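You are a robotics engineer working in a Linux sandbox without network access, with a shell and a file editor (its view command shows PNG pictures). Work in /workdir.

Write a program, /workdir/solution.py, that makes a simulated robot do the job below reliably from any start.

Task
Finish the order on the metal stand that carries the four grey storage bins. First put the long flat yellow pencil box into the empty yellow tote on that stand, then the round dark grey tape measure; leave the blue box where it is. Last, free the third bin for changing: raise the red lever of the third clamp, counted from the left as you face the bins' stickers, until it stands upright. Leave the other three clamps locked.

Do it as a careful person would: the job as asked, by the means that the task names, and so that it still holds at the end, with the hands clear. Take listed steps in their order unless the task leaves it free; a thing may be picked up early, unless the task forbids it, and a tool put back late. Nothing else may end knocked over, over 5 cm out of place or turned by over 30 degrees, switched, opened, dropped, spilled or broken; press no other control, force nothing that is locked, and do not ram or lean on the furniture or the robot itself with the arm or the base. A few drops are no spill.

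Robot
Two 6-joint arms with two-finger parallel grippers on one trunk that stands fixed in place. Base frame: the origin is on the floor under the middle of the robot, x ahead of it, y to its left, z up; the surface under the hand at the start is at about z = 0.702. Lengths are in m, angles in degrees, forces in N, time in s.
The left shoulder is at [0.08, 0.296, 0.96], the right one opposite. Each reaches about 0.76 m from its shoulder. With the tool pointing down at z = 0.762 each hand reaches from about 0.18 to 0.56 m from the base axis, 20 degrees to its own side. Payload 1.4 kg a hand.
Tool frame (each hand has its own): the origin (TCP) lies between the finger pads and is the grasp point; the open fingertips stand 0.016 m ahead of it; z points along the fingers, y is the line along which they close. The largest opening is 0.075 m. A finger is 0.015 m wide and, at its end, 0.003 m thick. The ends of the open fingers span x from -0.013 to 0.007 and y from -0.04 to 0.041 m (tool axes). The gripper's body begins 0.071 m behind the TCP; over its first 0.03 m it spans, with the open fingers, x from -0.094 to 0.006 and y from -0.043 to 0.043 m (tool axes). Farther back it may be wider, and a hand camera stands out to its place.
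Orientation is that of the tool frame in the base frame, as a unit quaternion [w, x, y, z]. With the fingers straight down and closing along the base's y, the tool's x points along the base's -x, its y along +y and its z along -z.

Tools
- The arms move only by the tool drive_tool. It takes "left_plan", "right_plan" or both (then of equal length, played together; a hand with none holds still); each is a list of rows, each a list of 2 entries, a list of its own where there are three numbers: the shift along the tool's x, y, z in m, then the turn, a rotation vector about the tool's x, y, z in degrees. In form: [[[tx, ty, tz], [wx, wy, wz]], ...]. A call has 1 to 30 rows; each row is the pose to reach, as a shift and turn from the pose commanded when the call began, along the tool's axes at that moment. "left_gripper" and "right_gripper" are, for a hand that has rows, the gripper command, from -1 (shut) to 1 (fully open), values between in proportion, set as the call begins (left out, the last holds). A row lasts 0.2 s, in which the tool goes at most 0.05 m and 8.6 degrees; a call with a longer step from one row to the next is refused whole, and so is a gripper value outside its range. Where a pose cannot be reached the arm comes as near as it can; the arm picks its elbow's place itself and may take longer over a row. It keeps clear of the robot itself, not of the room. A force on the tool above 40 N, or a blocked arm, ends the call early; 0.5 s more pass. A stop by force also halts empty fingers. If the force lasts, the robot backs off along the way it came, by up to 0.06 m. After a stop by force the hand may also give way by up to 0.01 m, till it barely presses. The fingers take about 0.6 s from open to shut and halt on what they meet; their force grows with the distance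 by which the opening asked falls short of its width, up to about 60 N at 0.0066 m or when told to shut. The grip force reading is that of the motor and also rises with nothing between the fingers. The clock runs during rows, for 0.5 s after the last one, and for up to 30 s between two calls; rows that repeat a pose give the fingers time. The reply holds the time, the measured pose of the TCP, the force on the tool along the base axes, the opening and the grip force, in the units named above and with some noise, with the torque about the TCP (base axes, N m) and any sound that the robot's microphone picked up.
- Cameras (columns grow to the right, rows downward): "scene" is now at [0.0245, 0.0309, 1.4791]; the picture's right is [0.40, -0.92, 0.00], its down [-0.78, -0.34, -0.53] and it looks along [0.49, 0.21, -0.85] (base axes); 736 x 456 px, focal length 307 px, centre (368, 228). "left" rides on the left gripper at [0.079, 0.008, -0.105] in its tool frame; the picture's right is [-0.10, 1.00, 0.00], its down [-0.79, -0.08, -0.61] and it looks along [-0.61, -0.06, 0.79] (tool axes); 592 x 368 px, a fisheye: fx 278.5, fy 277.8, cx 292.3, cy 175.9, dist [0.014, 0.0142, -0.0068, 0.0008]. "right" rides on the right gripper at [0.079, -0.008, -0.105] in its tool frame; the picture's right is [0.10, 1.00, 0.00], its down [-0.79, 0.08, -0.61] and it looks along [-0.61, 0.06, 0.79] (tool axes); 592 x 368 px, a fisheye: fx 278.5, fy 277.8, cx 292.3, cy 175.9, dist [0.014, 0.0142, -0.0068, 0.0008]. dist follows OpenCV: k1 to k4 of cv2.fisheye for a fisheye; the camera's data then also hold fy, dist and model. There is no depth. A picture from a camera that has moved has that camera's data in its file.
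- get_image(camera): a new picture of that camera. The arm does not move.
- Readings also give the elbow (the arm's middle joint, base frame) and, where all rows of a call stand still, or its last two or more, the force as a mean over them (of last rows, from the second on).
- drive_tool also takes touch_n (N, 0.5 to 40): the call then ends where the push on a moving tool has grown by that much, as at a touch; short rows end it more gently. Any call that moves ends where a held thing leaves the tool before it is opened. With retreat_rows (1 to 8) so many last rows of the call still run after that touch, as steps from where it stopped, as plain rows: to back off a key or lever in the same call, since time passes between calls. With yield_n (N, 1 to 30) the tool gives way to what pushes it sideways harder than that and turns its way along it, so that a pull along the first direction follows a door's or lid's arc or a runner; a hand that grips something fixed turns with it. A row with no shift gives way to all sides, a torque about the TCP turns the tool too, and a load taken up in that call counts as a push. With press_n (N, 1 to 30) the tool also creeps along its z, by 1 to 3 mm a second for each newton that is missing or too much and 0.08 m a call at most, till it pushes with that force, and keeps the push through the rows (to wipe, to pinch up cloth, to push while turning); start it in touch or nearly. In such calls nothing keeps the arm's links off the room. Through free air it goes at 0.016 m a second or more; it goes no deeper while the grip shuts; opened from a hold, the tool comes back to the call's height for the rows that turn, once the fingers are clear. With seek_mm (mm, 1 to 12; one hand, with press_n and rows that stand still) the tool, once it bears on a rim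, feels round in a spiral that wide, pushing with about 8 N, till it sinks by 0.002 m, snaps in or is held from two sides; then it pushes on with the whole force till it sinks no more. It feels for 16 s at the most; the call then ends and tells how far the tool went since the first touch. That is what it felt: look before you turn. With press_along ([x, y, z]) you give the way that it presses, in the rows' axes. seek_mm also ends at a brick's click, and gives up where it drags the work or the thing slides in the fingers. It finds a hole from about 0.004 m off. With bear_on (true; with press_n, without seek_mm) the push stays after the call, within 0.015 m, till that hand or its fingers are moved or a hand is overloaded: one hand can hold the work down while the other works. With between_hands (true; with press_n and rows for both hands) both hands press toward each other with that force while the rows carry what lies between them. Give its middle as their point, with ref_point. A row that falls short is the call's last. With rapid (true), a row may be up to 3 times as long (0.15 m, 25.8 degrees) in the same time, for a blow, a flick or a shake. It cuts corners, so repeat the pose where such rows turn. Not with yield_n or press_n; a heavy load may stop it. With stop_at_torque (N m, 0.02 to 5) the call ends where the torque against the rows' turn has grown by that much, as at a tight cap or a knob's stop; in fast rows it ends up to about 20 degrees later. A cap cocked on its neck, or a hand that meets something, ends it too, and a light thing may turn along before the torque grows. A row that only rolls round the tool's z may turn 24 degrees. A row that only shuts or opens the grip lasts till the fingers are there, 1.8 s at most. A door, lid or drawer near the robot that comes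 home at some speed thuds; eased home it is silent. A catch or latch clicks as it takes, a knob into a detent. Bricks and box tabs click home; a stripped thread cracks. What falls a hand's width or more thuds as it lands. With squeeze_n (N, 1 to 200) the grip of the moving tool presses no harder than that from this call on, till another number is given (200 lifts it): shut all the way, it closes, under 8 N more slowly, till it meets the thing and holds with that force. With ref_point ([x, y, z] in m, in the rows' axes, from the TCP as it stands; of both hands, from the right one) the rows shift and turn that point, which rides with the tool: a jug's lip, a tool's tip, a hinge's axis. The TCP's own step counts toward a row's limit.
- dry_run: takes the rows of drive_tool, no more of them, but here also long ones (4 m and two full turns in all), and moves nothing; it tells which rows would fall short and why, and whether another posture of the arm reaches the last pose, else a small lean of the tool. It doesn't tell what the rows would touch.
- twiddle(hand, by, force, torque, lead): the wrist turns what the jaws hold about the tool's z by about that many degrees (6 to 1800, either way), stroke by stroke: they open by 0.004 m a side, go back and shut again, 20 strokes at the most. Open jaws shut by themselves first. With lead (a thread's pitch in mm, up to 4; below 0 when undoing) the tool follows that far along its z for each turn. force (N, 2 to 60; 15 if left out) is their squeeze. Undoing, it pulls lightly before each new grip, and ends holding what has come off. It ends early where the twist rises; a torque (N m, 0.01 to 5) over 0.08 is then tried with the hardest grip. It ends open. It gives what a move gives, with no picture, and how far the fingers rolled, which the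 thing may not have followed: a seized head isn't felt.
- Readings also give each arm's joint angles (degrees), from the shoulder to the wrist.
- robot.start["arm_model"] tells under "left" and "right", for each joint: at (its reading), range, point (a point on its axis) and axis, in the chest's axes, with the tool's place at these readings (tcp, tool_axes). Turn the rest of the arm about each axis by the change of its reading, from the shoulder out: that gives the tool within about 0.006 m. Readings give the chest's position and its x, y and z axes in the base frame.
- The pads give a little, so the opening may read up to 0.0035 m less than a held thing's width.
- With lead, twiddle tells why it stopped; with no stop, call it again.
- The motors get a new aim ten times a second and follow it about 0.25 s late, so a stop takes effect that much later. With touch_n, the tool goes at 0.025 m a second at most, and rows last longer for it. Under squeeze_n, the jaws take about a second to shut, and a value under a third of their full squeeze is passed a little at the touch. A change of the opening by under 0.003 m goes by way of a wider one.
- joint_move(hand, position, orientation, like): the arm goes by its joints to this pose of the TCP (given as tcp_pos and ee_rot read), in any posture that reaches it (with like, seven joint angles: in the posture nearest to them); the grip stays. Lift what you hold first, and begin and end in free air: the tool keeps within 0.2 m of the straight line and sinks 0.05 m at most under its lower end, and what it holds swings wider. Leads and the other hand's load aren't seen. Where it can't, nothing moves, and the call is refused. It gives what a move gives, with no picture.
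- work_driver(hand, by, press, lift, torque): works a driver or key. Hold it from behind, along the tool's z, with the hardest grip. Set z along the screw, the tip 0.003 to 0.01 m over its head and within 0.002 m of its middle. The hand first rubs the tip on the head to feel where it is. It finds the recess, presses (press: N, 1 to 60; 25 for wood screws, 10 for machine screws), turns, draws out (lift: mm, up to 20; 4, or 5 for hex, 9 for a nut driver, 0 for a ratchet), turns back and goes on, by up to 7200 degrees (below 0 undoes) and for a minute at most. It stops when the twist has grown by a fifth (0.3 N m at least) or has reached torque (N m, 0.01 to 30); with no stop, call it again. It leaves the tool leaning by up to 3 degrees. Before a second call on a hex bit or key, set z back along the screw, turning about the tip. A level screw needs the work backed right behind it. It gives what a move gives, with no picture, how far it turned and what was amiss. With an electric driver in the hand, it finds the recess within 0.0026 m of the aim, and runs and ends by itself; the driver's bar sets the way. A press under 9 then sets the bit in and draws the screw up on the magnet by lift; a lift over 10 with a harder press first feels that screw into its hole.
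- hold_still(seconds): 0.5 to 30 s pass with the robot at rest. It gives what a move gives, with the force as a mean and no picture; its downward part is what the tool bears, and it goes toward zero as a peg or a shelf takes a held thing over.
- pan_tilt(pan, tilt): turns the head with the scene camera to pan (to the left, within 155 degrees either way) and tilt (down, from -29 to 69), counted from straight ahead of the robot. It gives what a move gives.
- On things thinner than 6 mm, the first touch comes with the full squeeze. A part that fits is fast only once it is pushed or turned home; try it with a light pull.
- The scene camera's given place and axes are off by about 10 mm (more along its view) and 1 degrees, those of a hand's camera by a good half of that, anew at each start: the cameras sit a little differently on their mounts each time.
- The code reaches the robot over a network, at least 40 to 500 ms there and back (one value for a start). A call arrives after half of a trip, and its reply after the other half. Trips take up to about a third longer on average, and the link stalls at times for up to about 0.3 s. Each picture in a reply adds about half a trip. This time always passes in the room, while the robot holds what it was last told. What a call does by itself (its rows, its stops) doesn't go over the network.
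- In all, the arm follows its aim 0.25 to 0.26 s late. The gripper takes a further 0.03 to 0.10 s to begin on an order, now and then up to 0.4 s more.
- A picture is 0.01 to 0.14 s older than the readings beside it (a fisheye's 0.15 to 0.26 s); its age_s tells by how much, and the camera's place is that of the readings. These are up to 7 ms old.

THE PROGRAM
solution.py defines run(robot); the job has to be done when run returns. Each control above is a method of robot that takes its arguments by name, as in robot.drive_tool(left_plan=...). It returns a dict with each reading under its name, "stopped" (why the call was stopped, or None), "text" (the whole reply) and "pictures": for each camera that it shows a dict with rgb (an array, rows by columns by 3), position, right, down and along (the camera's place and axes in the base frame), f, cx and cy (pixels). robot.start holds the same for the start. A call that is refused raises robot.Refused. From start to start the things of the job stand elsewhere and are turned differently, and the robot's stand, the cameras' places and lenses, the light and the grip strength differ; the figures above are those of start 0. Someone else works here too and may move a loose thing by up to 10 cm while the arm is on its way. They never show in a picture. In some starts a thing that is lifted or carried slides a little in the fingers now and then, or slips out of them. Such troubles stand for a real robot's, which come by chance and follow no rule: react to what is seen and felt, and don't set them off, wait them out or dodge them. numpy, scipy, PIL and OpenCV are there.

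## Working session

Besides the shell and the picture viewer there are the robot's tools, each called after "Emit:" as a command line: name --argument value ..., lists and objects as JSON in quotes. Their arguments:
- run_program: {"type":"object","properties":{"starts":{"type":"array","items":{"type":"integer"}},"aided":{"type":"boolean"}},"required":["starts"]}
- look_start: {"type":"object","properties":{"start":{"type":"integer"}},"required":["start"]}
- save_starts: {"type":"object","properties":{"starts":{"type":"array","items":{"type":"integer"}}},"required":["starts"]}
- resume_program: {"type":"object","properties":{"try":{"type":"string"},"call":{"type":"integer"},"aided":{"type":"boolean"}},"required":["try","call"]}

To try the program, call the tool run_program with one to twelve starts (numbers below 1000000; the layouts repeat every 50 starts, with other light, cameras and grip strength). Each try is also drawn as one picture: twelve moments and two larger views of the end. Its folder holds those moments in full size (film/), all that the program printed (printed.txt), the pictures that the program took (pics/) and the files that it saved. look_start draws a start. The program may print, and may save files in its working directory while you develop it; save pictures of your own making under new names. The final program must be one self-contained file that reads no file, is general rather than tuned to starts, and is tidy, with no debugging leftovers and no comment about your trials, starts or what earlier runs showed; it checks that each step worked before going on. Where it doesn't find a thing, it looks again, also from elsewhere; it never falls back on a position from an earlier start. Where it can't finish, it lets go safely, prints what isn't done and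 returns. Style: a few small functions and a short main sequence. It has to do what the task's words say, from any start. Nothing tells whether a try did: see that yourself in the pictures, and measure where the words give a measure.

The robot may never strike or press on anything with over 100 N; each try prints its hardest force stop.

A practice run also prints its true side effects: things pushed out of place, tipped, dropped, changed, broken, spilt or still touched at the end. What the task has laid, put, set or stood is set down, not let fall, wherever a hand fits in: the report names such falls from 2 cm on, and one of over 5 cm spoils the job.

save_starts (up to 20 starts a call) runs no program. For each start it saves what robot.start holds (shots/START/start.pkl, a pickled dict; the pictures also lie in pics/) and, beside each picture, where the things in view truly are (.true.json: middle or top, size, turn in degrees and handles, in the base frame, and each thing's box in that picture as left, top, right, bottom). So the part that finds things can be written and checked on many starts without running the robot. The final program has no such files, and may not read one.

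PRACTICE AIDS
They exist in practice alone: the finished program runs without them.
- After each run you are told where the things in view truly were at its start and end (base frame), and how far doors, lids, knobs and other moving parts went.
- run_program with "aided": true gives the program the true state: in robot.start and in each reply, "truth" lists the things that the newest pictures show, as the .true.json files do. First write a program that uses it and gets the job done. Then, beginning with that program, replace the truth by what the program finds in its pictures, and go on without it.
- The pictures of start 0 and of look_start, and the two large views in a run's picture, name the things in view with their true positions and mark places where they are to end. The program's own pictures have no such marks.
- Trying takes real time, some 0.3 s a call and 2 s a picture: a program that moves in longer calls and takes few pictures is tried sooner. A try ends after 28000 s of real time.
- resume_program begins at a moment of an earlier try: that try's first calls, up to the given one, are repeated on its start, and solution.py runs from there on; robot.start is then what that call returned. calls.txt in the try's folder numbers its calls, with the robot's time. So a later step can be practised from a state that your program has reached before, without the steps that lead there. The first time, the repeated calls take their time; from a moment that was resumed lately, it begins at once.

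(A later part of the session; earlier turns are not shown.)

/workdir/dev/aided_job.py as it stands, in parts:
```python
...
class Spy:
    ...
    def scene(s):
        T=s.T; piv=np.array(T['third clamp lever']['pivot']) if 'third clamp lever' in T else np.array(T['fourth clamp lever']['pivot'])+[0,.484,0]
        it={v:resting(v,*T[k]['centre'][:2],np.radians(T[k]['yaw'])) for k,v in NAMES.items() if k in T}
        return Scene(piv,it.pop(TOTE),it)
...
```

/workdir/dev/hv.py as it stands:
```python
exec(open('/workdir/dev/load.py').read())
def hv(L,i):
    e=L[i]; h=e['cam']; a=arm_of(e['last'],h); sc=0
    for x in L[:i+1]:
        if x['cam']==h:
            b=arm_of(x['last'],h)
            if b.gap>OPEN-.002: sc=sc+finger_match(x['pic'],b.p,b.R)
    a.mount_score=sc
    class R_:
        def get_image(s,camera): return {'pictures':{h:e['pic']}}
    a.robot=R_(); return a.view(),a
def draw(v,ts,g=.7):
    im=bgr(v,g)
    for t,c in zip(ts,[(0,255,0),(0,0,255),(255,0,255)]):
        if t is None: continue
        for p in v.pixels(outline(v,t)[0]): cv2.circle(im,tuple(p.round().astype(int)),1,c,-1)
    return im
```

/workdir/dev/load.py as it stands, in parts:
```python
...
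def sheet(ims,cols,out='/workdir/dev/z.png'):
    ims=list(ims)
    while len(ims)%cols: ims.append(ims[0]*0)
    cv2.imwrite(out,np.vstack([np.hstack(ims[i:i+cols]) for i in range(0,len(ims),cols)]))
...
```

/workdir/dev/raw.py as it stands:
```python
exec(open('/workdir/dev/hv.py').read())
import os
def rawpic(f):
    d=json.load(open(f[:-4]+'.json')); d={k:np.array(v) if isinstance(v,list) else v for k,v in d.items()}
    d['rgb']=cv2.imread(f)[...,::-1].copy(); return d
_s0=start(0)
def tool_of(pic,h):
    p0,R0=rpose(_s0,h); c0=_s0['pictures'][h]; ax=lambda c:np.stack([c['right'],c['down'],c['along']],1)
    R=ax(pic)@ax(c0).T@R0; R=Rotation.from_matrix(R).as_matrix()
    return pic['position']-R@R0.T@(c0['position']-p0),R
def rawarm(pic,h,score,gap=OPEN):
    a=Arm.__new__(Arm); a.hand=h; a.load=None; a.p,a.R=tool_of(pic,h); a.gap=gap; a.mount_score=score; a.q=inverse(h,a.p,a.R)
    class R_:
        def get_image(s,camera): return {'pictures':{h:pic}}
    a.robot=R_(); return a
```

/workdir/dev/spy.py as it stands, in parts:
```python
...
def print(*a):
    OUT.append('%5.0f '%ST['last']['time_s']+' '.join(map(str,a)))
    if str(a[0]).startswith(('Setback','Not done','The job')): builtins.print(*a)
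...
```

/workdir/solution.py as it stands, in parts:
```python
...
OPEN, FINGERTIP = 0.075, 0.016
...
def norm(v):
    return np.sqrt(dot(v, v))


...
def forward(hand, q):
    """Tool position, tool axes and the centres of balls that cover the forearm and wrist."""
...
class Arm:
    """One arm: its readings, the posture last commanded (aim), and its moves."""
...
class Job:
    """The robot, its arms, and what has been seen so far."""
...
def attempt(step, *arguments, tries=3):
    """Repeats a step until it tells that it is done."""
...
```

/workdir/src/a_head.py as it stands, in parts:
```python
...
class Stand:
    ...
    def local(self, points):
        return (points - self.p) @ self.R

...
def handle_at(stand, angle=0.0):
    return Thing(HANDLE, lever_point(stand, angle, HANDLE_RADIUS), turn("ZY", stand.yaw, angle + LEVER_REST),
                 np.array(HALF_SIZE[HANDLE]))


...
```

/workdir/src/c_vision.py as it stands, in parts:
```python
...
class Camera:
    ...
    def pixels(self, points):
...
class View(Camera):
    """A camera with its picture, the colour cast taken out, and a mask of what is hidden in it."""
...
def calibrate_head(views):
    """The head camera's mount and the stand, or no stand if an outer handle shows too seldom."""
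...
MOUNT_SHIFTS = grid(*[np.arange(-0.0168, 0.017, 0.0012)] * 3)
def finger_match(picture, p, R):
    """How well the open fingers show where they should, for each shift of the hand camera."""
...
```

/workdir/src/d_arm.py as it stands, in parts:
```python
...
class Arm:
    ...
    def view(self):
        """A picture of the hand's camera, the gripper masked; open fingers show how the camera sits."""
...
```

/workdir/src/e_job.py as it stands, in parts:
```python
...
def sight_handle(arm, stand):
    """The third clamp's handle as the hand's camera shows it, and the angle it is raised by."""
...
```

View /tmp/a.png

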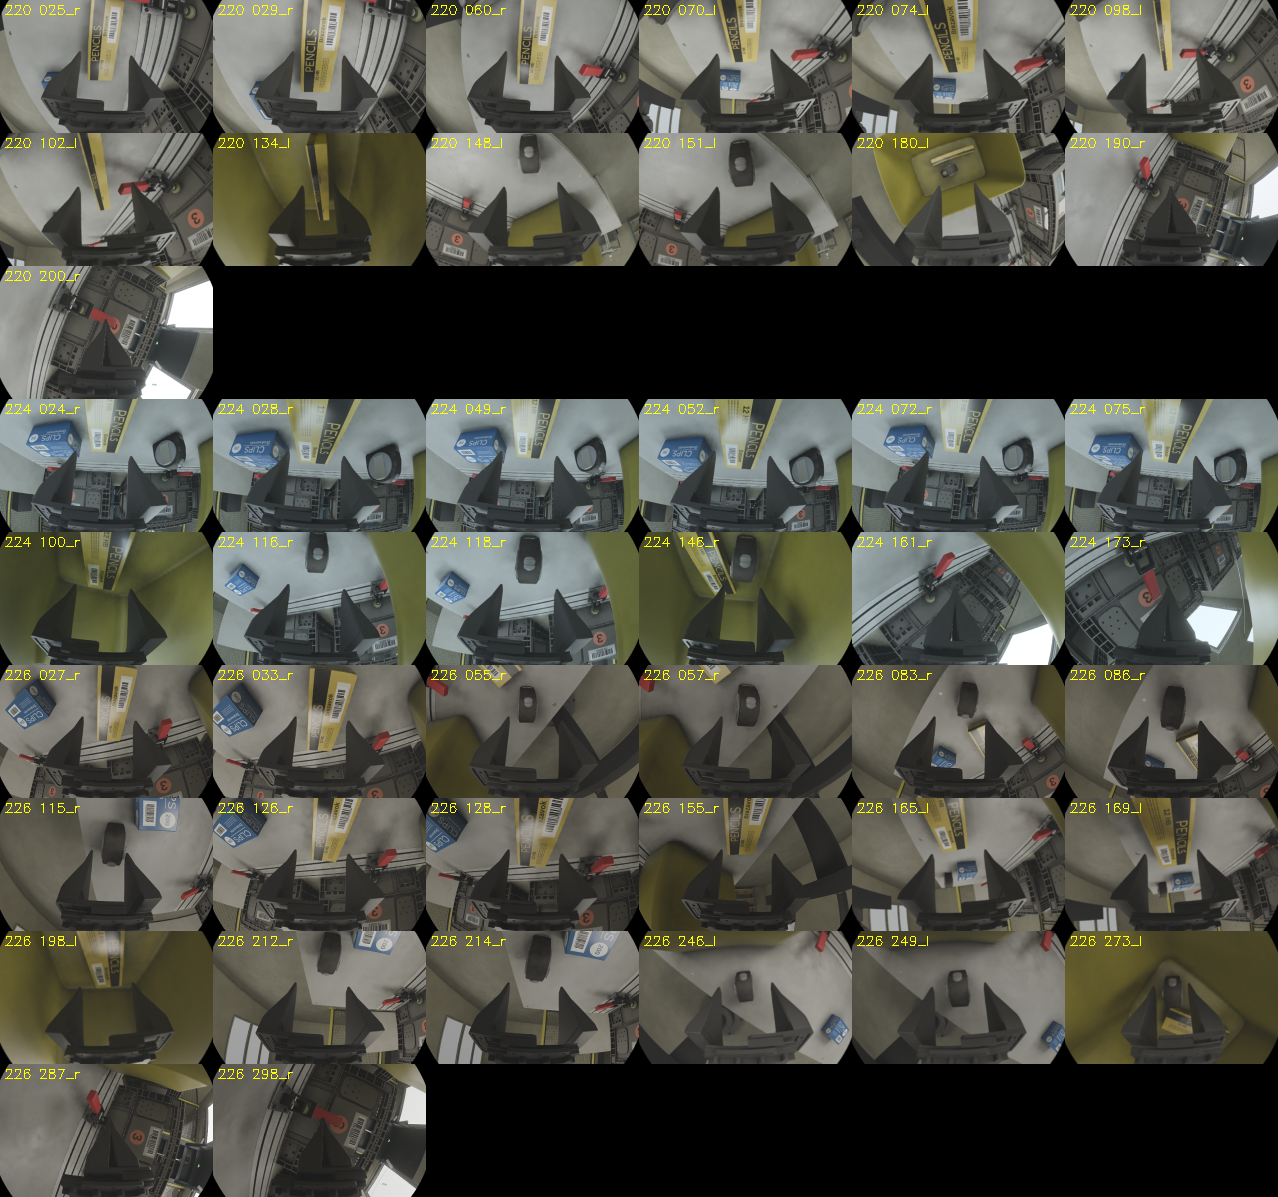

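Emit:
run_program --starts '[230,231,232,233,234,235,236,237,238,239]'

```text
start 230: the program ran to its end; ended at 313 s after 179 calls; force stops 0; side effects: none; picture: runs/044_start230/film.png
truly, at the start (base frame, m): pencil box middle [0.544, -0.195, 0.714], turned 163.0 degrees; spare tote middle [0.609, 0.27, 0.822], turned 161.0 degrees; tape measure middle [0.5, -0.084, 0.735], turned 12.0 degrees; third clamp lever middle [0.69, -0.022, 0.743], turned to -0.0 degrees (shut 0.0, open 100.0); stationery box middle [0.479, -0.32, 0.724], turned -90.0 degrees; fourth clamp lever middle [0.69, -0.506, 0.743], turned to -0.0 degrees (shut 0.0, open 100.0)
truly, at the end (base frame, m): pencil box middle [0.635, 0.18, 0.718], turned 99.0 degrees; spare tote middle [0.617, 0.249, 0.822], turned 164.0 degrees; tape measure middle [0.616, 0.32, 0.739], turned 56.0 degrees; third clamp lever middle [0.773, -0.022, 0.787], turned to 99.2 degrees (shut 0.0, open 100.0)
truly, parts that move: third clamp lever turns from 0 (shut) to 100 (open) degrees: -0 at the start, -0 to 99.2 on the way, 99.2 at the end; fourth clamp lever turns from 0 (shut) to 100 (open) degrees: -0 at the start, -0 to -0 on the way, -0 at the end; third clamp tip slides from 0 (shut) to 5 (open) mm: 2 at the start, -0 to 2 on the way, -0 at the end; fourth clamp plunger slides from -1 (shut) to 24 (open) mm: 0.4 at the start, 0.4 to 0.4 on the way, 0.4 at the end; fourth clamp tip slides from 0 (shut) to 5 (open) mm: 2 at the start, 2 to 2 on the way, 2 at the end; third clamp plunger slides from -1 (shut) to 24 (open) mm: 0.4 at the start, 0.4 to 21.7 on the way, 21.7 at the end
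Setback: the pencil box slipped out of the fingers
The job is done.

start 231: the program ran to its end; ended at 242 s after 164 calls; force stops 0; side effects: none; picture: runs/044_start231/film.png
truly, at the start (base frame, m): pencil box middle [0.437, -0.193, 0.714], turned -50.0 degrees; spare tote middle [0.522, 0.168, 0.822], turned -13.0 degrees; tape measure middle [0.601, -0.115, 0.735], turned 28.0 degrees; third clamp lever middle [0.69, -0.022, 0.743], turned to -0.0 degrees (shut 0.0, open 100.0); stationery box middle [0.52, -0.353, 0.724], turned -90.0 degrees; fourth clamp lever middle [0.69, -0.506, 0.743], turned to -0.0 degrees (shut 0.0, open 100.0)
truly, at the end (base frame, m): pencil box middle [0.524, 0.155, 0.718], turned -85.0 degrees; spare tote middle [0.522, 0.168, 0.822], turned -13.0 degrees; tape measure middle [0.464, 0.081, 0.739], turned -101.0 degrees; third clamp lever middle [0.773, -0.022, 0.787], turned to 99.3 degrees (shut 0.0, open 100.0)
truly, parts that move: third clamp lever turns from 0 (shut) to 100 (open) degrees: -0 at the start, -0 to 99.3 on the way, 99.3 at the end; fourth clamp lever turns from 0 (shut) to 100 (open) degrees: -0 at the start, -0 to -0 on the way, -0 at the end; third clamp tip slides from 0 (shut) to 5 (open) mm: 2 at the start, -0 to 2 on the way, -0 at the end; third clamp plunger slides from -1 (shut) to 24 (open) mm: 0.4 at the start, 0.4 to 21.8 on the way, 21.8 at the end; fourth clamp plunger slides from -1 (shut) to 24 (open) mm: 0.4 at the start, 0.4 to 0.4 on the way, 0.4 at the end; fourth clamp tip slides from 0 (shut) to 5 (open) mm: 2 at the start, 2 to 2 on the way, 2 at the end
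The job is done.

start 232: the program ran to its end; ended at 177 s after 118 calls; force stops 0; side effects: none; picture: runs/044_start232/film.png
truly, at the start (base frame, m): pencil box middle [0.485, -0.278, 0.714], turned 2.0 degrees; spare tote middle [0.502, 0.142, 0.822], turned 116.0 degrees; tape measure middle [0.418, -0.186, 0.735], turned 141.0 degrees; third clamp lever middle [0.64, -0.072, 0.743], turned to -0.0 degrees (shut 0.0, open 100.0); stationery box middle [0.47, -0.409, 0.724], turned -90.0 degrees; second clamp lever middle [0.64, 0.404, 0.743], turned to -0.0 degrees (shut 0.0, open 100.0); fourth clamp lever middle [0.64, -0.556, 0.743], turned to -0.0 degrees (shut 0.0, open 100.0); third clamp plunger middle [0.747, -0.072, 0.73], slid to 0.0004 (shut -0.001, open 0.024)
truly, at the end (base frame, m): pencil box middle [0.497, 0.128, 0.718], turned 54.0 degrees; spare tote middle [0.502, 0.142, 0.822], turned 116.0 degrees; tape measure middle [0.606, 0.161, 0.739], turned -164.0 degrees; third clamp lever middle [0.723, -0.072, 0.787], turned to 99.2 degrees (shut 0.0, open 100.0)
truly, parts that move: third clamp lever turns from 0 (shut) to 100 (open) degrees: -0 at the start, -0 to 99.2 on the way, 99.2 at the end; second clamp lever turns from 0 (shut) to 100 (open) degrees: -0 at the start, -0 to -0 on the way, -0 at the end; fourth clamp lever turns from 0 (shut) to 100 (open) degrees: -0 at the start, -0 to -0 on the way, -0 at the end; third clamp plunger slides from -1 (shut) to 24 (open) mm: 0.4 at the start, 0.4 to 21.7 on the way, 21.7 at the end; third clamp tip slides from 0 (shut) to 5 (open) mm: 2 at the start, -0 to 2 on the way, -0 at the end; fourth clamp plunger slides from -1 (shut) to 24 (open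) mm: 0.4 at the start, 0.4 to 0.4 on the way, 0.4 at the end; fourth clamp tip slides from 0 (shut) to 5 (open) mm: 2 at the start, 2 to 2 on the way, 2 at the end
The job is done.

start 233: the program ran to its end; ended at 332 s after 191 calls; force stops 0; side effects: none; picture: runs/044_start233/film.png
truly, at the start (base frame, m): pencil box middle [0.455, -0.167, 0.714], turned -47.0 degrees; spare tote middle [0.488, 0.163, 0.822], turned 96.0 degrees; tape measure middle [0.493, -0.03, 0.735], turned 34.0 degrees; third clamp lever middle [0.64, -0.022, 0.743], turned to -0.0 degrees (shut 0.0, open 100.0); stationery box middle [0.545, -0.32, 0.724], turned -90.0 degrees; fourth clamp lever middle [0.64, -0.506, 0.743], turned to -0.0 degrees (shut 0.0, open 100.0)
truly, at the end (base frame, m): pencil box middle [0.501, 0.184, 0.718], turned -7.0 degrees; spare tote middle [0.488, 0.163, 0.822], turned 96.0 degrees; tape measure middle [0.41, 0.125, 0.739], turned -158.0 degrees; third clamp lever middle [0.64, -0.022, 0.743], turned to -0.0 degrees (shut 0.0, open 100.0)
truly, parts that move: third clamp lever turns from 0 (shut) to 100 (open) degrees: -0 at the start, -0 to -0 on the way, -0 at the end; fourth clamp lever turns from 0 (shut) to 100 (open) degrees: -0 at the start, -0 to -0 on the way, -0 at the end; second clamp lever turns from 0 (shut) to 100 (open) degrees: -0 at the start, -0 to -0 on the way, -0 at the end; second clamp plunger slides from -1 (shut) to 24 (open) mm: 0.4 at the start, 0.4 to 0.4 on the way, 0.4 at the end; second clamp tip slides from 0 (shut) to 5 (open) mm: 2 at the start, 2 to 2 on the way, 2 at the end; third clamp plunger slides from -1 (shut) to 24 (open) mm: 0.4 at the start, 0.4 to 0.4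 on the way, 0.4 at the end; third clamp tip slides from 0 (shut) to 5 (open) mm: 2 at the start, 2 to 2 on the way, 2 at the end; fourth clamp plunger slides from -1 (shut) to 24 (open) mm: 0.4 at the start, 0.4 to 0.4 on the way, 0.4 at the end
Not done: raise the third clamp's lever

start 234: the program ran to its end; ended at 368 s after 218 calls; force stops 0; side effects: none; picture: runs/044_start234/film.png
truly, at the start (base frame, m): pencil box middle [0.423, -0.204, 0.714], turned -171.0 degrees; spare tote middle [0.581, 0.099, 0.822], turned 177.0 degrees; tape measure middle [0.379, -0.116, 0.735], turned 155.0 degrees; third clamp lever middle [0.64, -0.122, 0.743], turned to -0.0 degrees (shut 0.0, open 100.0); stationery box middle [0.47, -0.357, 0.724], turned -90.0 degrees; second clamp lever middle [0.64, 0.354, 0.743], turned to -0.0 degrees (shut 0.0, open 100.0); fourth clamp lever middle [0.64, -0.606, 0.743], turned to -0.0 degrees (shut 0.0, open 100.0); third clamp plunger middle [0.747, -0.122, 0.73], slid to 0.0004 (shut -0.001, open 0.024)
truly, at the end (base frame, m): pencil box middle [0.585, 0.107, 0.718], turned 119.0 degrees; spare tote middle [0.581, 0.099, 0.822], turned 177.0 degrees; tape measure middle [0.547, 0.031, 0.739], turned -90.0 degrees; third clamp lever middle [0.723, -0.122, 0.787], turned to 99.2 degrees (shut 0.0, open 100.0)
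truly, parts that move: third clamp lever turns from 0 (shut) to 100 (open) degrees: -0 at the start, -0 to 99.2 on the way, 99.2 at the end; second clamp lever turns from 0 (shut) to 100 (open) degrees: -0 at the start, -0 to -0 on the way, -0 at the end; fourth clamp lever turns from 0 (shut) to 100 (open) degrees: -0 at the start, -0 to -0 on the way, -0 at the end; third clamp plunger slides from -1 (shut) to 24 (open) mm: 0.4 at the start, 0.4 to 21.7 on the way, 21.7 at the end; third clamp tip slides from 0 (shut) to 5 (open) mm: 2 at the start, -0 to 2.1 on the way, -0 at the end; fourth clamp plunger slides from -1 (shut) to 24 (open) mm: 0.4 at the start, 0.4 to 0.4 on the way, 0.4 at the end; fourth clamp tip slides from 0 (shut) to 5 (open) mm: 2 at the start, 2 to 2 on the way, 2 at the end
The job is done.

start 235: the program ran to its end; ended at 347 s after 223 calls; force stops 0; side effects: none; picture: runs/044_start235/film.png
truly, at the start (base frame, m): pencil box middle [0.599, -0.062, 0.714], turned 179.0 degrees; spare tote middle [0.617, 0.15, 0.822], turned 96.0 degrees; tape measure middle [0.488, -0.138, 0.735], turned 167.0 degrees; third clamp lever middle [0.69, -0.022, 0.743], turned to -0.0 degrees (shut 0.0, open 100.0); stationery box middle [0.52, -0.267, 0.724], turned -90.0 degrees; fourth clamp lever middle [0.69, -0.506, 0.743], turned to -0.0 degrees (shut 0.0, open 100.0); second clamp lever middle [0.69, 0.454, 0.743], turned to -0.0 degrees (shut 0.0, open 100.0)
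truly, at the end (base frame, m): pencil box middle [0.634, 0.174, 0.718], turned 170.0 degrees; spare tote middle [0.617, 0.15, 0.822], turned 96.0 degrees; tape measure middle [0.623, 0.106, 0.739], turned -25.0 degrees; third clamp lever middle [0.773, -0.022, 0.787], turned to 99.2 degrees (shut 0.0, open 100.0)
truly, parts that move: third clamp lever turns from 0 (shut) to 100 (open) degrees: -0 at the start, -0 to 99.2 on the way, 99.2 at the end; fourth clamp lever turns from 0 (shut) to 100 (open) degrees: -0 at the start, -0 to -0 on the way, -0 at the end; second clamp lever turns from 0 (shut) to 100 (open) degrees: -0 at the start, -0 to -0 on the way, -0 at the end; third clamp tip slides from 0 (shut) to 5 (open) mm: 2 at the start, -0 to 2.1 on the way, -0 at the end; fourth clamp plunger slides from -1 (shut) to 24 (open) mm: 0.4 at the start, 0.4 to 0.4 on the way, 0.4 at the end; fourth clamp tip slides from 0 (shut) to 5 (open) mm: 2 at the start, 2 to 2 on the way, 2 at the end; third clamp plunger slides from -1 (shut) to 24 (open) mm: 0.4 at the start, 0.4 to 21.8 on the way, 21.8 at the end; second clamp tip slides from 0 (shut) to 5 (open) mm: 2 at the start, 2 to 2 on the way, 2 at the end
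The job is done.

start 236: the program ran to its end; ended at 389 s after 219 calls; force stops 0; side effects: none; picture: runs/044_start236/film.png
truly, at the start (base frame, m): pencil box middle [0.538, -0.145, 0.714], turned 170.0 degrees; spare tote middle [0.56, 0.177, 0.822], turned 81.0 degrees; tape measure middle [0.488, -0.026, 0.735], turned -108.0 degrees; third clamp lever middle [0.69, -0.022, 0.743], turned to -0.0 degrees (shut 0.0, open 100.0); stationery box middle [0.52, -0.274, 0.724], turned -90.0 degrees; second clamp lever middle [0.69, 0.454, 0.743], turned to -0.0 degrees (shut 0.0, open 100.0); fourth clamp lever middle [0.69, -0.506, 0.743], turned to -0.0 degrees (shut 0.0, open 100.0)
truly, at the end (base frame, m): pencil box middle [0.575, 0.172, 0.718], turned -177.0 degrees; spare tote middle [0.56, 0.177, 0.822], turned 81.0 degrees; tape measure middle [0.47, 0.244, 0.722], turned -58.0 degrees; third clamp lever middle [0.773, -0.022, 0.787], turned to 99.2 degrees (shut 0.0, open 100.0)
truly, parts that move: third clamp lever turns from 0 (shut) to 100 (open) degrees: -0 at the start, -0 to 99.2 on the way, 99.2 at the end; second clamp lever turns from 0 (shut) to 100 (open) degrees: -0 at the start, -0 to -0 on the way, -0 at the end; fourth clamp lever turns from 0 (shut) to 100 (open) degrees: -0 at the start, -0 to -0 on the way, -0 at the end; third clamp tip slides from 0 (shut) to 5 (open) mm: 2 at the start, -0 to 2 on the way, -0 at the end; fourth clamp plunger slides from -1 (shut) to 24 (open) mm: 0.4 at the start, 0.4 to 0.4 on the way, 0.4 at the end; third clamp plunger slides from -1 (shut) to 24 (open) mm: 0.4 at the start, 0.4 to 21.8 on the way, 21.8 at the end; second clamp tip slides from 0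 (shut) to 5 (open) mm: 2 at the start, 2 to 2 on the way, 2 at the end; fourth clamp tip slides from 0 (shut) to 5 (open) mm: 2 at the start, 2 to 2 on the way, 2 at the end
Setback: the pencil box slipped out of the fingers
Setback: the right arm fell short
Setback: stopped in row 1 (right hand): the arm was blocked; the commanded pose is now the measured one
The job is done.

start 237: the program ran to its end; ended at 195 s after 123 calls; force stops 0; side effects: none; picture: runs/044_start237/film.png
truly, at the start (base frame, m): pencil box middle [0.549, -0.258, 0.714], turned -7.0 degrees; spare tote middle [0.486, 0.161, 0.822], turned 99.0 degrees; tape measure middle [0.414, -0.073, 0.735], turned 164.0 degrees; third clamp lever middle [0.64, -0.122, 0.743], turned to -0.0 degrees (shut 0.0, open 100.0); stationery box middle [0.407, -0.42, 0.724], turned -90.0 degrees; second clamp lever middle [0.64, 0.354, 0.743], turned to -0.0 degrees (shut 0.0, open 100.0); second clamp plunger middle [0.747, 0.354, 0.73], slid to 0.0004 (shut -0.001, open 0.024); second clamp tip middle [0.791, 0.354, 0.73], slid to 0.002 (shut 0.0, open 0.005); fourth clamp lever middle [0.64, -0.606, 0.743], turned to -0.0 degrees (shut 0.0, open 100.0); third clamp plunger middle [0.747, -0.122, 0.73], slid to 0.0004 (shut -0.001, open 0.024)
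truly, at the end (base frame, m): pencil box middle [0.483, 0.168, 0.718], turned 38.0 degrees; spare tote middle [0.486, 0.161, 0.822], turned 99.0 degrees; tape measure middle [0.564, 0.145, 0.739], turned -172.0 degrees; third clamp lever middle [0.723, -0.122, 0.787], turned to 99.2 degrees (shut 0.0, open 100.0); stationery box middle [0.407, -0.42, 0.724], turned -90.0 degrees
truly, parts that move: third clamp lever turns from 0 (shut) to 100 (open) degrees: -0 at the start, -0 to 99.2 on the way, 99.2 at the end; second clamp lever turns from 0 (shut) to 100 (open) degrees: -0 at the start, -0 to -0 on the way, -0 at the end; second clamp plunger slides from -1 (shut) to 24 (open) mm: 0.4 at the start, 0.4 to 0.4 on the way, 0.4 at the end; second clamp tip slides from 0 (shut) to 5 (open) mm: 2 at the start, 2 to 2 on the way, 2 at the end; fourth clamp lever turns from 0 (shut) to 100 (open) degrees: -0 at the start, -0 to -0 on the way, -0 at the end; third clamp plunger slides from -1 (shut) to 24 (open) mm: 0.4 at the start, 0.4 to 21.7 on the way, 21.7 at the end; third clamp tip slides from 0 (shut) to 5 (open) mm: 2 at the start, -0 to 2.1 on the way, -0 at the end; fourth clamp plunger slides from -1 (shut) to 24 (open) mm: 0.4 at the start, 0.4 to 0.4 on the way, 0.4 at the end
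Setback: the tape measure does not show where it was set down
The job is done.

start 238: the program ran to its end; ended at 386 s after 241 calls; force stops 0; side effects: none; picture: runs/044_start238/film.png
truly, at the start (base frame, m): pencil box middle [0.573, -0.133, 0.714], turned 93.0 degrees; spare tote middle [0.52, 0.254, 0.822], turned -90.0 degrees; tape measure middle [0.529, 0.065, 0.735], turned -63.0 degrees; third clamp lever middle [0.64, -0.072, 0.743], turned to -0.0 degrees (shut 0.0, open 100.0); stationery box middle [0.47, -0.276, 0.724], turned -90.0 degrees; fourth clamp lever middle [0.64, -0.556, 0.743], turned to -0.0 degrees (shut 0.0, open 100.0); third clamp plunger middle [0.747, -0.072, 0.73], slid to 0.0004 (shut -0.001, open 0.024)
truly, at the end (base frame, m): pencil box middle [0.535, 0.239, 0.718], turned 14.0 degrees; spare tote middle [0.52, 0.254, 0.822], turned -90.0 degrees; tape measure middle [0.447, 0.285, 0.739], turned -17.0 degrees; third clamp lever middle [0.64, -0.072, 0.743], turned to -0.0 degrees (shut 0.0, open 100.0)
truly, parts that move: third clamp lever turns from 0 (shut) to 100 (open) degrees: -0 at the start, -0 to 0.3 on the way, -0 at the end; fourth clamp lever turns from 0 (shut) to 100 (open) degrees: -0 at the start, -0 to -0 on the way, -0 at the end; third clamp plunger slides from -1 (shut) to 24 (open) mm: 0.4 at the start, 0.4 to 0.4 on the way, 0.4 at the end; third clamp tip slides from 0 (shut) to 5 (open) mm: 2 at the start, 2 to 2 on the way, 2 at the end
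Setback: stopped in row 1 (right hand): the arm was blocked (hand on something outside); the commanded pose is now the measured one
Setback: stopped in row 1 (right hand): the arm was blocked (hand on something outside); the commanded pose is now the measured one
Setback: stopped in row 1 (right hand): the arm was blocked (hand on something outside); the commanded pose is now the measured one
Setback: stopped in row 1 (right hand): the arm was blocked (hand on something outside); the commanded pose is now the measured one
Setback: stopped in row 1 (right hand): the arm was blocked (hand on something outside); the commanded pose is now the measured one
Not done: raise the third clamp's lever

start 239: the program ran to its end; ended at 317 s after 186 calls; force stops 0; side effects: none; picture: runs/044_start239/film.png
truly, at the start (base frame, m): pencil box middle [0.612, -0.129, 0.714], turned -179.0 degrees; spare tote middle [0.536, 0.311, 0.822], turned -171.0 degrees; tape measure middle [0.463, 0.009, 0.735], turned 90.0 degrees; third clamp lever middle [0.69, -0.072, 0.743], turned to -0.0 degrees (shut 0.0, open 100.0); stationery box middle [0.52, -0.297, 0.724], turned -90.0 degrees; second clamp tip middle [0.841, 0.404, 0.73], slid to 0.002 (shut 0.0, open 0.005); fourth clamp lever middle [0.69, -0.556, 0.743], turned to -0.0 degrees (shut 0.0, open 100.0)
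truly, at the end (base frame, m): pencil box middle [0.516, 0.283, 0.718], turned 115.0 degrees; spare tote middle [0.539, 0.311, 0.822], turned -171.0 degrees; tape measure middle [0.578, 0.343, 0.739], turned 71.0 degrees; third clamp lever middle [0.773, -0.072, 0.787], turned to 99.3 degrees (shut 0.0, open 100.0)
truly, parts that move: third clamp lever turns from 0 (shut) to 100 (open) degrees: -0 at the start, -0 to 99.3 on the way, 99.3 at the end; second clamp tip slides from 0 (shut) to 5 (open) mm: 2 at the start, 2 to 2 on the way, 2 at the end; fourth clamp lever turns from 0 (shut) to 100 (open) degrees: -0 at the start, -0 to -0 on the way, -0 at the end; third clamp plunger slides from -1 (shut) to 24 (open) mm: 0.4 at the start, 0.3 to 21.8 on the way, 21.8 at the end; third clamp tip slides from 0 (shut) to 5 (open) mm: 2 at the start, -0 to 2.1 on the way, -0 at the end; second clamp plunger slides from -1 (shut) to 24 (open) mm: 0.4 at the start, 0.4 to 0.4 on the way, 0.4 at the end
Setback: the pencil box slipped out of the fingers
Setback: the pencil box slipped out of the fingers
Setback: the pencil box slipped out of the fingers
The job is done.
```

```bash
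cd /workdir && cat > dev/t23.py <<'EOF'
exec(open('/workdir/dev/raw.py').read())
ims=[]
for r in sys.argv[1:]:
    d=f'runs/{r}/pics/'
    fs=sorted(glob.glob(d+'*_scene.png'))
    m,stand=calibrate_head([View(rawpic(f)) for f in fs[1:7]]); print(r,stand.p,np.degrees(stand.yaw))
    sc=0; fs=sorted(glob.glob(d+'*_right.png'))
    for f in fs[:3]:
        pic=rawpic(f); sc=sc+finger_match(pic,*tool_of(pic,'right')); print(MOUNT_SHIFTS[sc.argmax()])
    for f in fs[-10:]:
        a=rawarm(rawpic(f),'right',sc,0); v=a.view(); h,ang=sight_handle(a,stand)
        print(f[-13:],h and ((h.p-handle_at(stand).p)*1000).round(),h and round(h.share,2),np.degrees(ang).round(),stand.local(a.p),np.degrees(a.q).round())
        if f in fs[-10:-8]: ims.append(draw(v,[h,handle_at(stand)]))
sheet(ims,2,'/tmp/a.png')
EOF
python dev/t23.py 044_start233 044_start238
```

```text
044_start233 [ 0.7   -0.019  0.73 ] 0.05370059659795764
[-0.001  0.001  0.007]
[-0.002  0.001  0.008]
[-0.002  0.002  0.006]
125_right.png [ 1. -6. 10.] 0.95 7.0 [-0.134 -0.037  0.098] [ 27.  44. 116. -45.  12. -80.]
134_right.png [ 5. -7.  9.] 0.92 7.0 [-0.055 -0.031  0.09 ] [ 22.  62.  97. -57.  17. -78.]
145_right.png [ 1. -6. 10.] 0.95 7.0 [-0.133 -0.038  0.098] [ 26.  44. 116. -45.  12. -80.]
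155_right.png [ 5. -7.  9.] 0.91 7.0 [-0.056 -0.031  0.091] [ 22.  61.  98. -57.  18. -78.]
165_right.png [ 1. -6. 11.] 0.95 7.0 [-0.134 -0.037  0.098] [ 27.  44. 116. -45.  12. -80.]
174_right.png [ 6. -7.  9.] 0.92 7.0 [-0.055 -0.031  0.09 ] [ 22.  62.  97. -57.  17. -78.]
185_right.png [ 1. -6. 11.] 0.95 7.0 [-0.134 -0.038  0.099] [ 26.  44. 117. -45.  12. -80.]
194_right.png [ 6. -7.  9.] 0.92 7.0 [-0.055 -0.031  0.091] [ 22.  61.  97. -56.  17. -78.]
205_right.png [ 1. -6. 10.] 0.95 7.0 [-0.133 -0.037  0.099] [ 26.  44. 116. -45.  12. -80.]
215_right.png [ 5. -7.  9.] 0.92 8.0 [-0.056 -0.03   0.091] [ 22.  61.  97. -57.  17. -78.]
044_start238 [ 0.7   -0.069  0.73 ] 0.04003602668828053
[-0.004 -0.002  0.001]
[-0.004 -0.001 -0.   ]
[-0.004 -0.001 -0.   ]
027_right.png [-4.  6.  4.] 0.84 2.0 [-0.126 -0.057  0.026] [12. 73. 41. 62.  7. 98.]
056_right.png [ 14.  23. -11.] 0.61 -7.0 [-0.254  0.019  0.057] [ 41.  56.  68.  59.  -8. -79.]
116_right.png None None 0.0 [-0.172  0.132  0.113] [28. 67. 40. 54. 20. 90.]
118_right.png None None 0.0 [-0.173  0.149  0.082] [29. 74. 34. 54. 21. 91.]
145_right.png [23. 19.  4.] 0.67 8.0 [-0.315 -0.031  0.058] [ 37.  67.  53.  81.  -8. -21.]
199_right.png [-4.  8. 19.] 0.84 12.0 [-0.14  -0.027  0.099] [ 26.  41. 121. -42.   3. -92.]
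215_right.png [-4.  5. 19.] 0.86 12.0 [-0.139 -0.028  0.099] [ 26.  41. 121. -42.   4. -92.]
230_right.png [-5.  4. 19.] 0.85 11.0 [-0.141 -0.027  0.098] [ 26.  41. 121. -42.   3. -92.]
245_right.png [-5.  5. 19.] 0.88 11.0 [-0.14  -0.029  0.098] [ 26.  41. 121. -42.   3. -92.]
261_right.png [-5.  7. 19.] 0.86 11.0 [-0.141 -0.027  0.098] [ 26.  41. 121. -42.   3. -92.]
```

View /tmp/a.png

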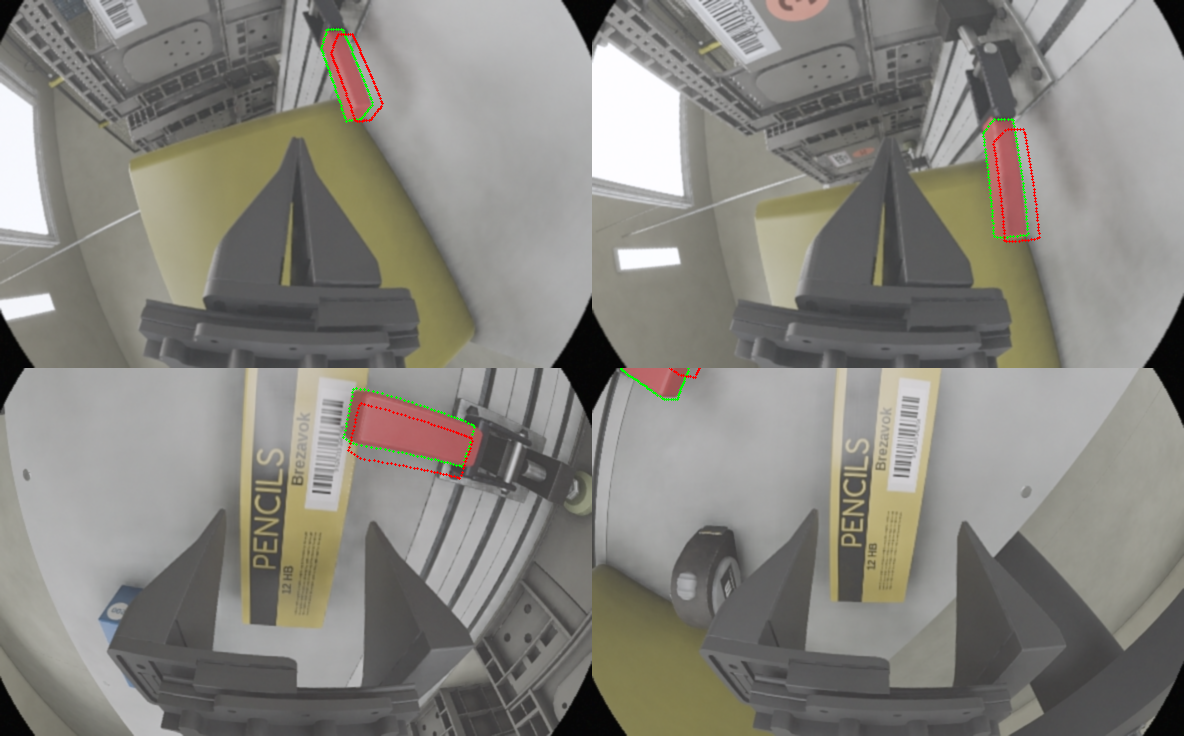

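```bash
cd /workdir && for r in 233 238; do grep -E "joint_move" runs/044_start$r/calls.txt | tr '\n' ';'; echo; done; sed -n '160,192p' runs/044_start238/calls.txt | tr '\n' ';'
cat > dev/lever_job.py <<'EOF'

def _run(robot):
    job=Job(robot); attempt(get_bearings,job); stand=job.scene.stand
    _p=Arm.play; on=[0]
    def play(s,post,**o):
        try: _p(s,post,**o)
        finally:
            tip=stand.local(s.p+FINGERTIP*s.R[:,2])
            if norm(tip)<.2:
                p,R,_=forward(s.hand,post[-1]); robot.get_image(camera=s.hand); robot.get_image(camera='scene')
                print('#%d'%(len(LOG)-2),[x.name for x in traceback.extract_stack()][-3:-1],'tip',(tip*1000).round(),'aim',(stand.local(p+FINGERTIP*R[:,2])*1000).round(),'dq',np.degrees(s.q-post[-1]).round(1),'F',ST['last'][s.hand+'_ft_force'])
    Arm.play=play
    attempt(raise_lever,job,tries=1)
EOF
cat src/[a-e]_*.py dev/spy.py dev/lever_job.py > solution.py
```

```text
2 5.9 s joint_move;4 11.5 s joint_move;51 86.2 s joint_move;96 151.8 s joint_move;118 191.7 s joint_move;136 226.9 s joint_move;154 261.7 s joint_move;172 297.2 s joint_move;191 332.4 s joint_move;
2 5.7 s joint_move;4 10.9 s joint_move;50 77.2 s joint_move;87 131.1 s joint_move;127 186.8 s joint_move;164 238.7 s joint_move;182 271.3 s joint_move;196 299.5 s joint_move;210 327.7 s joint_move;225 356.4 s joint_move;241 386.0 s joint_move;
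160 230.8 s drive_tool;161 232.5 s drive_tool;162 232.6 s get_image;163 237.9 s drive_tool;164 238.7 s joint_move;165 239.8 s pan_tilt;166 239.8 s get_image;167 241.2 s pan_tilt;168 241.2 s get_image;169 242.7 s pan_tilt;170 242.8 s get_image;171 244.2 s pan_tilt;172 244.2 s get_image;173 249.2 s drive_tool;174 255.7 s drive_tool;175 255.7 s get_image;176 257.9 s drive_tool;177 258.9 s drive_tool;178 259.7 s drive_tool;179 262.3 s drive_tool;180 263.6 s drive_tool;181 270.5 s drive_tool;182 271.3 s joint_move;183 272.4 s pan_tilt;184 272.5 s get_image;185 273.8 s pan_tilt;186 273.9 s get_image;187 277.4 s drive_tool;188 283.9 s drive_tool;189 284.0 s get_image;190 286.2 s drive_tool;191 287.0 s drive_tool;192 289.5 s drive_tool;
```

Emit:
resume_program --try "044_start233" --call 96 --aided true

```text
start 233: the program ran to its end; ended at 221 s after 54 calls; force stops 0; side effects: none; picture: runs/045_start233/film.png
truly, at the start (base frame, m): pencil box middle [0.455, -0.167, 0.714], turned -47.0 degrees; spare tote middle [0.488, 0.163, 0.822], turned 96.0 degrees; tape measure middle [0.493, -0.03, 0.735], turned 34.0 degrees; third clamp lever middle [0.64, -0.022, 0.743], turned to -0.0 degrees (shut 0.0, open 100.0); stationery box middle [0.545, -0.32, 0.724], turned -90.0 degrees; fourth clamp lever middle [0.64, -0.506, 0.743], turned to -0.0 degrees (shut 0.0, open 100.0)
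truly, at the end (base frame, m): pencil box middle [0.501, 0.184, 0.718], turned -7.0 degrees; spare tote middle [0.488, 0.163, 0.822], turned 96.0 degrees; tape measure middle [0.41, 0.125, 0.739], turned -158.0 degrees; third clamp lever middle [0.64, -0.022, 0.743], turned to -0.0 degrees (shut 0.0, open 100.0); third clamp plunger middle [0.747, -0.022, 0.73], slid to 0.0004 (shut -0.001, open 0.024); third clamp tip middle [0.791, -0.022, 0.73], slid to 0.002 (shut 0.0, open 0.005); stationery box middle [0.545, -0.32, 0.724], turned -90.0 degrees; tissue box middle [0.945, -0.107, 0.808], turned -97.0 degrees; cotton pad box middle [0.935, 0.038, 0.81], turned -88.0 degrees
truly, parts that move: third clamp lever turns from 0 (shut) to 100 (open) degrees: -0 at the start, -0 to -0 on the way, -0 at the end; fourth clamp lever turns from 0 (shut) to 100 (open) degrees: -0 at the start, -0 to -0 on the way, -0 at the end; second clamp tip slides from 0 (shut) to 5 (open) mm: 2 at the start, 2 to 2 on the way, 2 at the end; third clamp plunger slides from -1 (shut) to 24 (open) mm: 0.4 at the start, 0.4 to 0.4 on the way, 0.4 at the end; third clamp tip slides from 0 (shut) to 5 (open) mm: 2 at the start, 2 to 2 on the way, 2 at the end; second clamp lever turns from 0 (shut) to 100 (open) degrees: -0 at the start, -0 to -0 on the way, -0 at the end
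```

Emit:
resume_program --try "044_start238" --call 164 --aided true

```text
start 238: the program ran to its end; ended at 299 s after 53 calls; force stops 0; side effects: none; picture: runs/046_start238/film.png
truly, at the start (base frame, m): pencil box middle [0.573, -0.133, 0.714], turned 93.0 degrees; spare tote middle [0.52, 0.254, 0.822], turned -90.0 degrees; tape measure middle [0.529, 0.065, 0.735], turned -63.0 degrees; third clamp lever middle [0.64, -0.072, 0.743], turned to -0.0 degrees (shut 0.0, open 100.0); stationery box middle [0.47, -0.276, 0.724], turned -90.0 degrees; fourth clamp lever middle [0.64, -0.556, 0.743], turned to -0.0 degrees (shut 0.0, open 100.0); third clamp plunger middle [0.747, -0.072, 0.73], slid to 0.0004 (shut -0.001, open 0.024)
truly, at the end (base frame, m): pencil box middle [0.535, 0.239, 0.718], turned 14.0 degrees; spare tote middle [0.52, 0.254, 0.822], turned -90.0 degrees; tape measure middle [0.447, 0.285, 0.739], turned -17.0 degrees; third clamp lever middle [0.64, -0.072, 0.743], turned to -0.0 degrees (shut 0.0, open 100.0); third clamp plunger middle [0.747, -0.072, 0.73], slid to 0.0004 (shut -0.001, open 0.024); third clamp tip middle [0.791, -0.072, 0.73], slid to 0.002 (shut 0.0, open 0.005); stationery box middle [0.47, -0.276, 0.724], turned -90.0 degrees; cotton pad box middle [0.935, -0.012, 0.81], turned -88.0 degrees; tissue box middle [0.945, -0.157, 0.808], turned -97.0 degrees
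truly, parts that move: third clamp lever turns from 0 (shut) to 100 (open) degrees: -0 at the start, -0 to -0 on the way, -0 at the end; fourth clamp lever turns from 0 (shut) to 100 (open) degrees: -0 at the start, -0 to -0 on the way, -0 at the end; third clamp plunger slides from -1 (shut) to 24 (open) mm: 0.4 at the start, 0.4 to 0.4 on the way, 0.4 at the end; third clamp tip slides from 0 (shut) to 5 (open) mm: 2 at the start, 2 to 2 on the way, 2 at the end; second clamp lever turns from 0 (shut) to 100 (open) degrees: -0 at the start, -0 to -0 on the way, -0 at the end; second clamp plunger slides from -1 (shut) to 24 (open) mm: 0.4 at the start, 0.4 to 0.4 on the way, 0.4 at the end
Setback: stopped in row 1 (right hand): the arm was blocked (hand on something outside); the commanded pose is now the measured one
```

```bash
cd /workdir && cat runs/045_start233/out.txt runs/046_start238/out.txt | cut -c1-220 | grep -v -e anchor -e CAL; cat > dev/lv.py <<'EOF'
exec(open('/workdir/dev/hv.py').read())
rows=[]
for r in sys.argv[1:]:
    L=pickle.load(open(f'runs/{r}/log.pkl','rb'))
    ii=[i for i in range(len(L)-1) if L[i]['cam']!='scene' and L[i+1]['cam']=='scene' and L[i+1]['tag'].strip()=='raise_lever'][1:6]
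    a=[];b=[]
    for i in ii:
        im=cv2.resize(L[i]['pic']['rgb'][:,112:480,::-1],(256,256),interpolation=cv2.INTER_AREA); cv2.putText(im,str(i),(4,14),0,.5,(0,255,255)); a.append(im)
        v=View(L[i+1]['pic']); x,y=v.pixels(np.array(L[i]['T']['third clamp lever']['pivot'])-.1*X).astype(int)
        b.append(cv2.resize(L[i+1]['pic']['rgb'][y-40:y+40,x-30:x+50,::-1],(256,256),interpolation=cv2.INTER_CUBIC))
    z=[np.zeros((256,256,3),np.uint8)]*(5-len(a)); rows+=a+z+b+z
sheet(rows,5,'/tmp/a.png')
EOF
python dev/lv.py 045_start233 046_start238
```

```text
  171   #6 s penc 0.07 NONE
  185   #8 l tape 0.73 d[14.  1.  8.] -2 true [0.41, 0.125, 0.739] -158.0 1
  185   #8 l penc 0.72 d[17. -2. 10.] -2 true [0.501, 0.184, 0.718] -7.0 0
  195   gap 0.0002 grip 0.1 z 1.046 lag [ 0. -0. -1.]
  202 #9 ['travel', 'drive'] tip [-123.  -28.   91.] aim [-126.  -26.   85.] dq [-0.2 -0.6 -0.3  0.4 -0.4  0.5] F [1.1, -0.5, 2.3]
  202   #11 r red  0.95 at [ 0.623 -0.025  0.758] -2 up 0.20
  202   HANDLE [-1. -5.  0.] 7 true -0.0
  205 #12 ['d', 'drive'] tip [-130.  -29.    3.] aim [-129.  -29.    1.] dq [ 0.2 -0.6  0.3  0.4 -0.4  0.5] F [-2.6, -1.2, 3.1]
  207 #14 ['d', 'drive'] tip [-125.  -30.    7.] aim [-123.  -31.    6.] dq [ 0.2 -0.6  0.4  0.4 -0.1  0.5] F [-2.2, -0.8, 2.9]
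  207      settle raise_lever 2/-4 0/-1
  210 #16 ['raise_lever', 'drive'] tip [-86.  -8.  13.] aim [-80.   1.  35.] dq [-0.2  0.2  0.8  3.5 -1.   0.1] F [-3.1, -2.9, 2.5]
  211 #18 ['heave', 'heave'] tip [-83.  -8.  22.] aim [-72.   5.  59.] dq [-0.5  1.   1.2  4.3 -0.7  0.4] F [0.4, -1.3, -3.4]
  213 #20 ['heave', 'heave'] tip [-76.  -6.  40.] aim [-66.   8.  84.] dq [-0.5  1.9  1.4  3.2 -1.   0.6] F [-3.4, -1.7, 0.1]
  213   heave [-77.  -5.  40.]
  218 #22 ['raise_lever', 'drive'] tip [ 7.  3. 98.] aim [ 8.  1. 90.] dq [ 0.2 -0.8  0.7 -1.  -0.2  0.3] F [-7.8, -2.1, 4.8]
  220 #24 ['shift', 'drive'] tip [-44. -18.  88.] aim [-42. -19. 100.] dq [ 0.1  1.3 -0.4  0.3 -0.1  0.4] F [4.1, 2.4, -2.9]
  220   #26 r red  0.92 at [ 0.627 -0.025  0.756] -1 up 0.22
  220   HANDLE [ 3. -5. -1.] 7 true -0.0
  256   #6 s penc 0.09 NONE
  272   #8 l tape 0.80 d[-6. -9. 13.] -0 true [0.447, 0.285, 0.739] -17.0 1
  272   #8 l penc 0.77 d[-5. -8. 13.] 1 true [0.535, 0.239, 0.718] 14.0 0
  281   gap 0.0004 grip 12.2 z 1.046 lag [ 0.  0. -1.]
  288 #9 ['travel', 'drive'] tip [-127.  -22.   90.] aim [-131.  -19.   84.] dq [-0.3 -0.5 -0.3  0.2 -0.2  0.3] F [2.6, 1.1, 0.7]
  288   #11 r red  0.92 at [ 0.609 -0.078  0.762] -1 up 0.18
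  288   HANDLE [-15.  -9.   5.] 7 true -0.0
  290 #12 ['d', 'drive'] tip [-145.  -25.   12.] aim [-148.  -26.    6.] dq [ 0.  -0.5 -0.3  0.1 -0.4  0.3] F [0.7, 0.4, 4.5]
  291 #14 ['d', 'drive'] tip [-145.  -26.   11.] aim [-147.  -28.    6.] dq [ 0.1 -0.3 -0.2 -0.3 -0.1  0.3] F [-1.4, 1.3, 0.9]
  292 #16 ['d', 'drive'] tip [-145.  -28.   10.] aim [-146.  -30.    7.] dq [ 0.1 -0.1 -0.1 -0.3  0.1  0.1] F [0.0, 0.9, 0.7]
  293 #18 ['d', 'drive'] tip [-146.  -28.    8.] aim [-145.  -30.    9.] dq [ 0.2 -0.  -0.1  0.2  0.2  0.1] F [-1.4, 0.7, 0.1]
  293      settle raise_lever -0/0 0/-1 0/-2 1/-3
  296 #20 ['raise_lever', 'drive'] tip [-101.   -7.   22.] aim [-95.  -3.  39.] dq [-0.   0.4  0.2  3.  -0.2  0.2] F [-0.1, 0.0, -2.3]
  297 #22 ['heave', 'heave'] tip [-101.   -7.   22.] aim [-87.   1.  61.] dq [ 0.   1.2  0.6  5.5 -0.3  0.6] F [-2.4, -0.1, -0.2]
  299    ! ['stopped in row 1 (right hand): the arm was blocked (hand on something outside); the commanded pose is now the measured one']
  299 #24 ['heave', 'heave'] tip [-104.   -8.   16.] aim [-80.   3.  84.] dq [ 0.1  2.1  1.4  8.8 -0.2  1.4] F [-0.5, -0.2, -0.4]
  299   heave [-104.   -6.   16.]
  299 Setback: stopped in row 1 (right hand): the arm was blocked (hand on something outside); the commanded pose is now the measured one
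```

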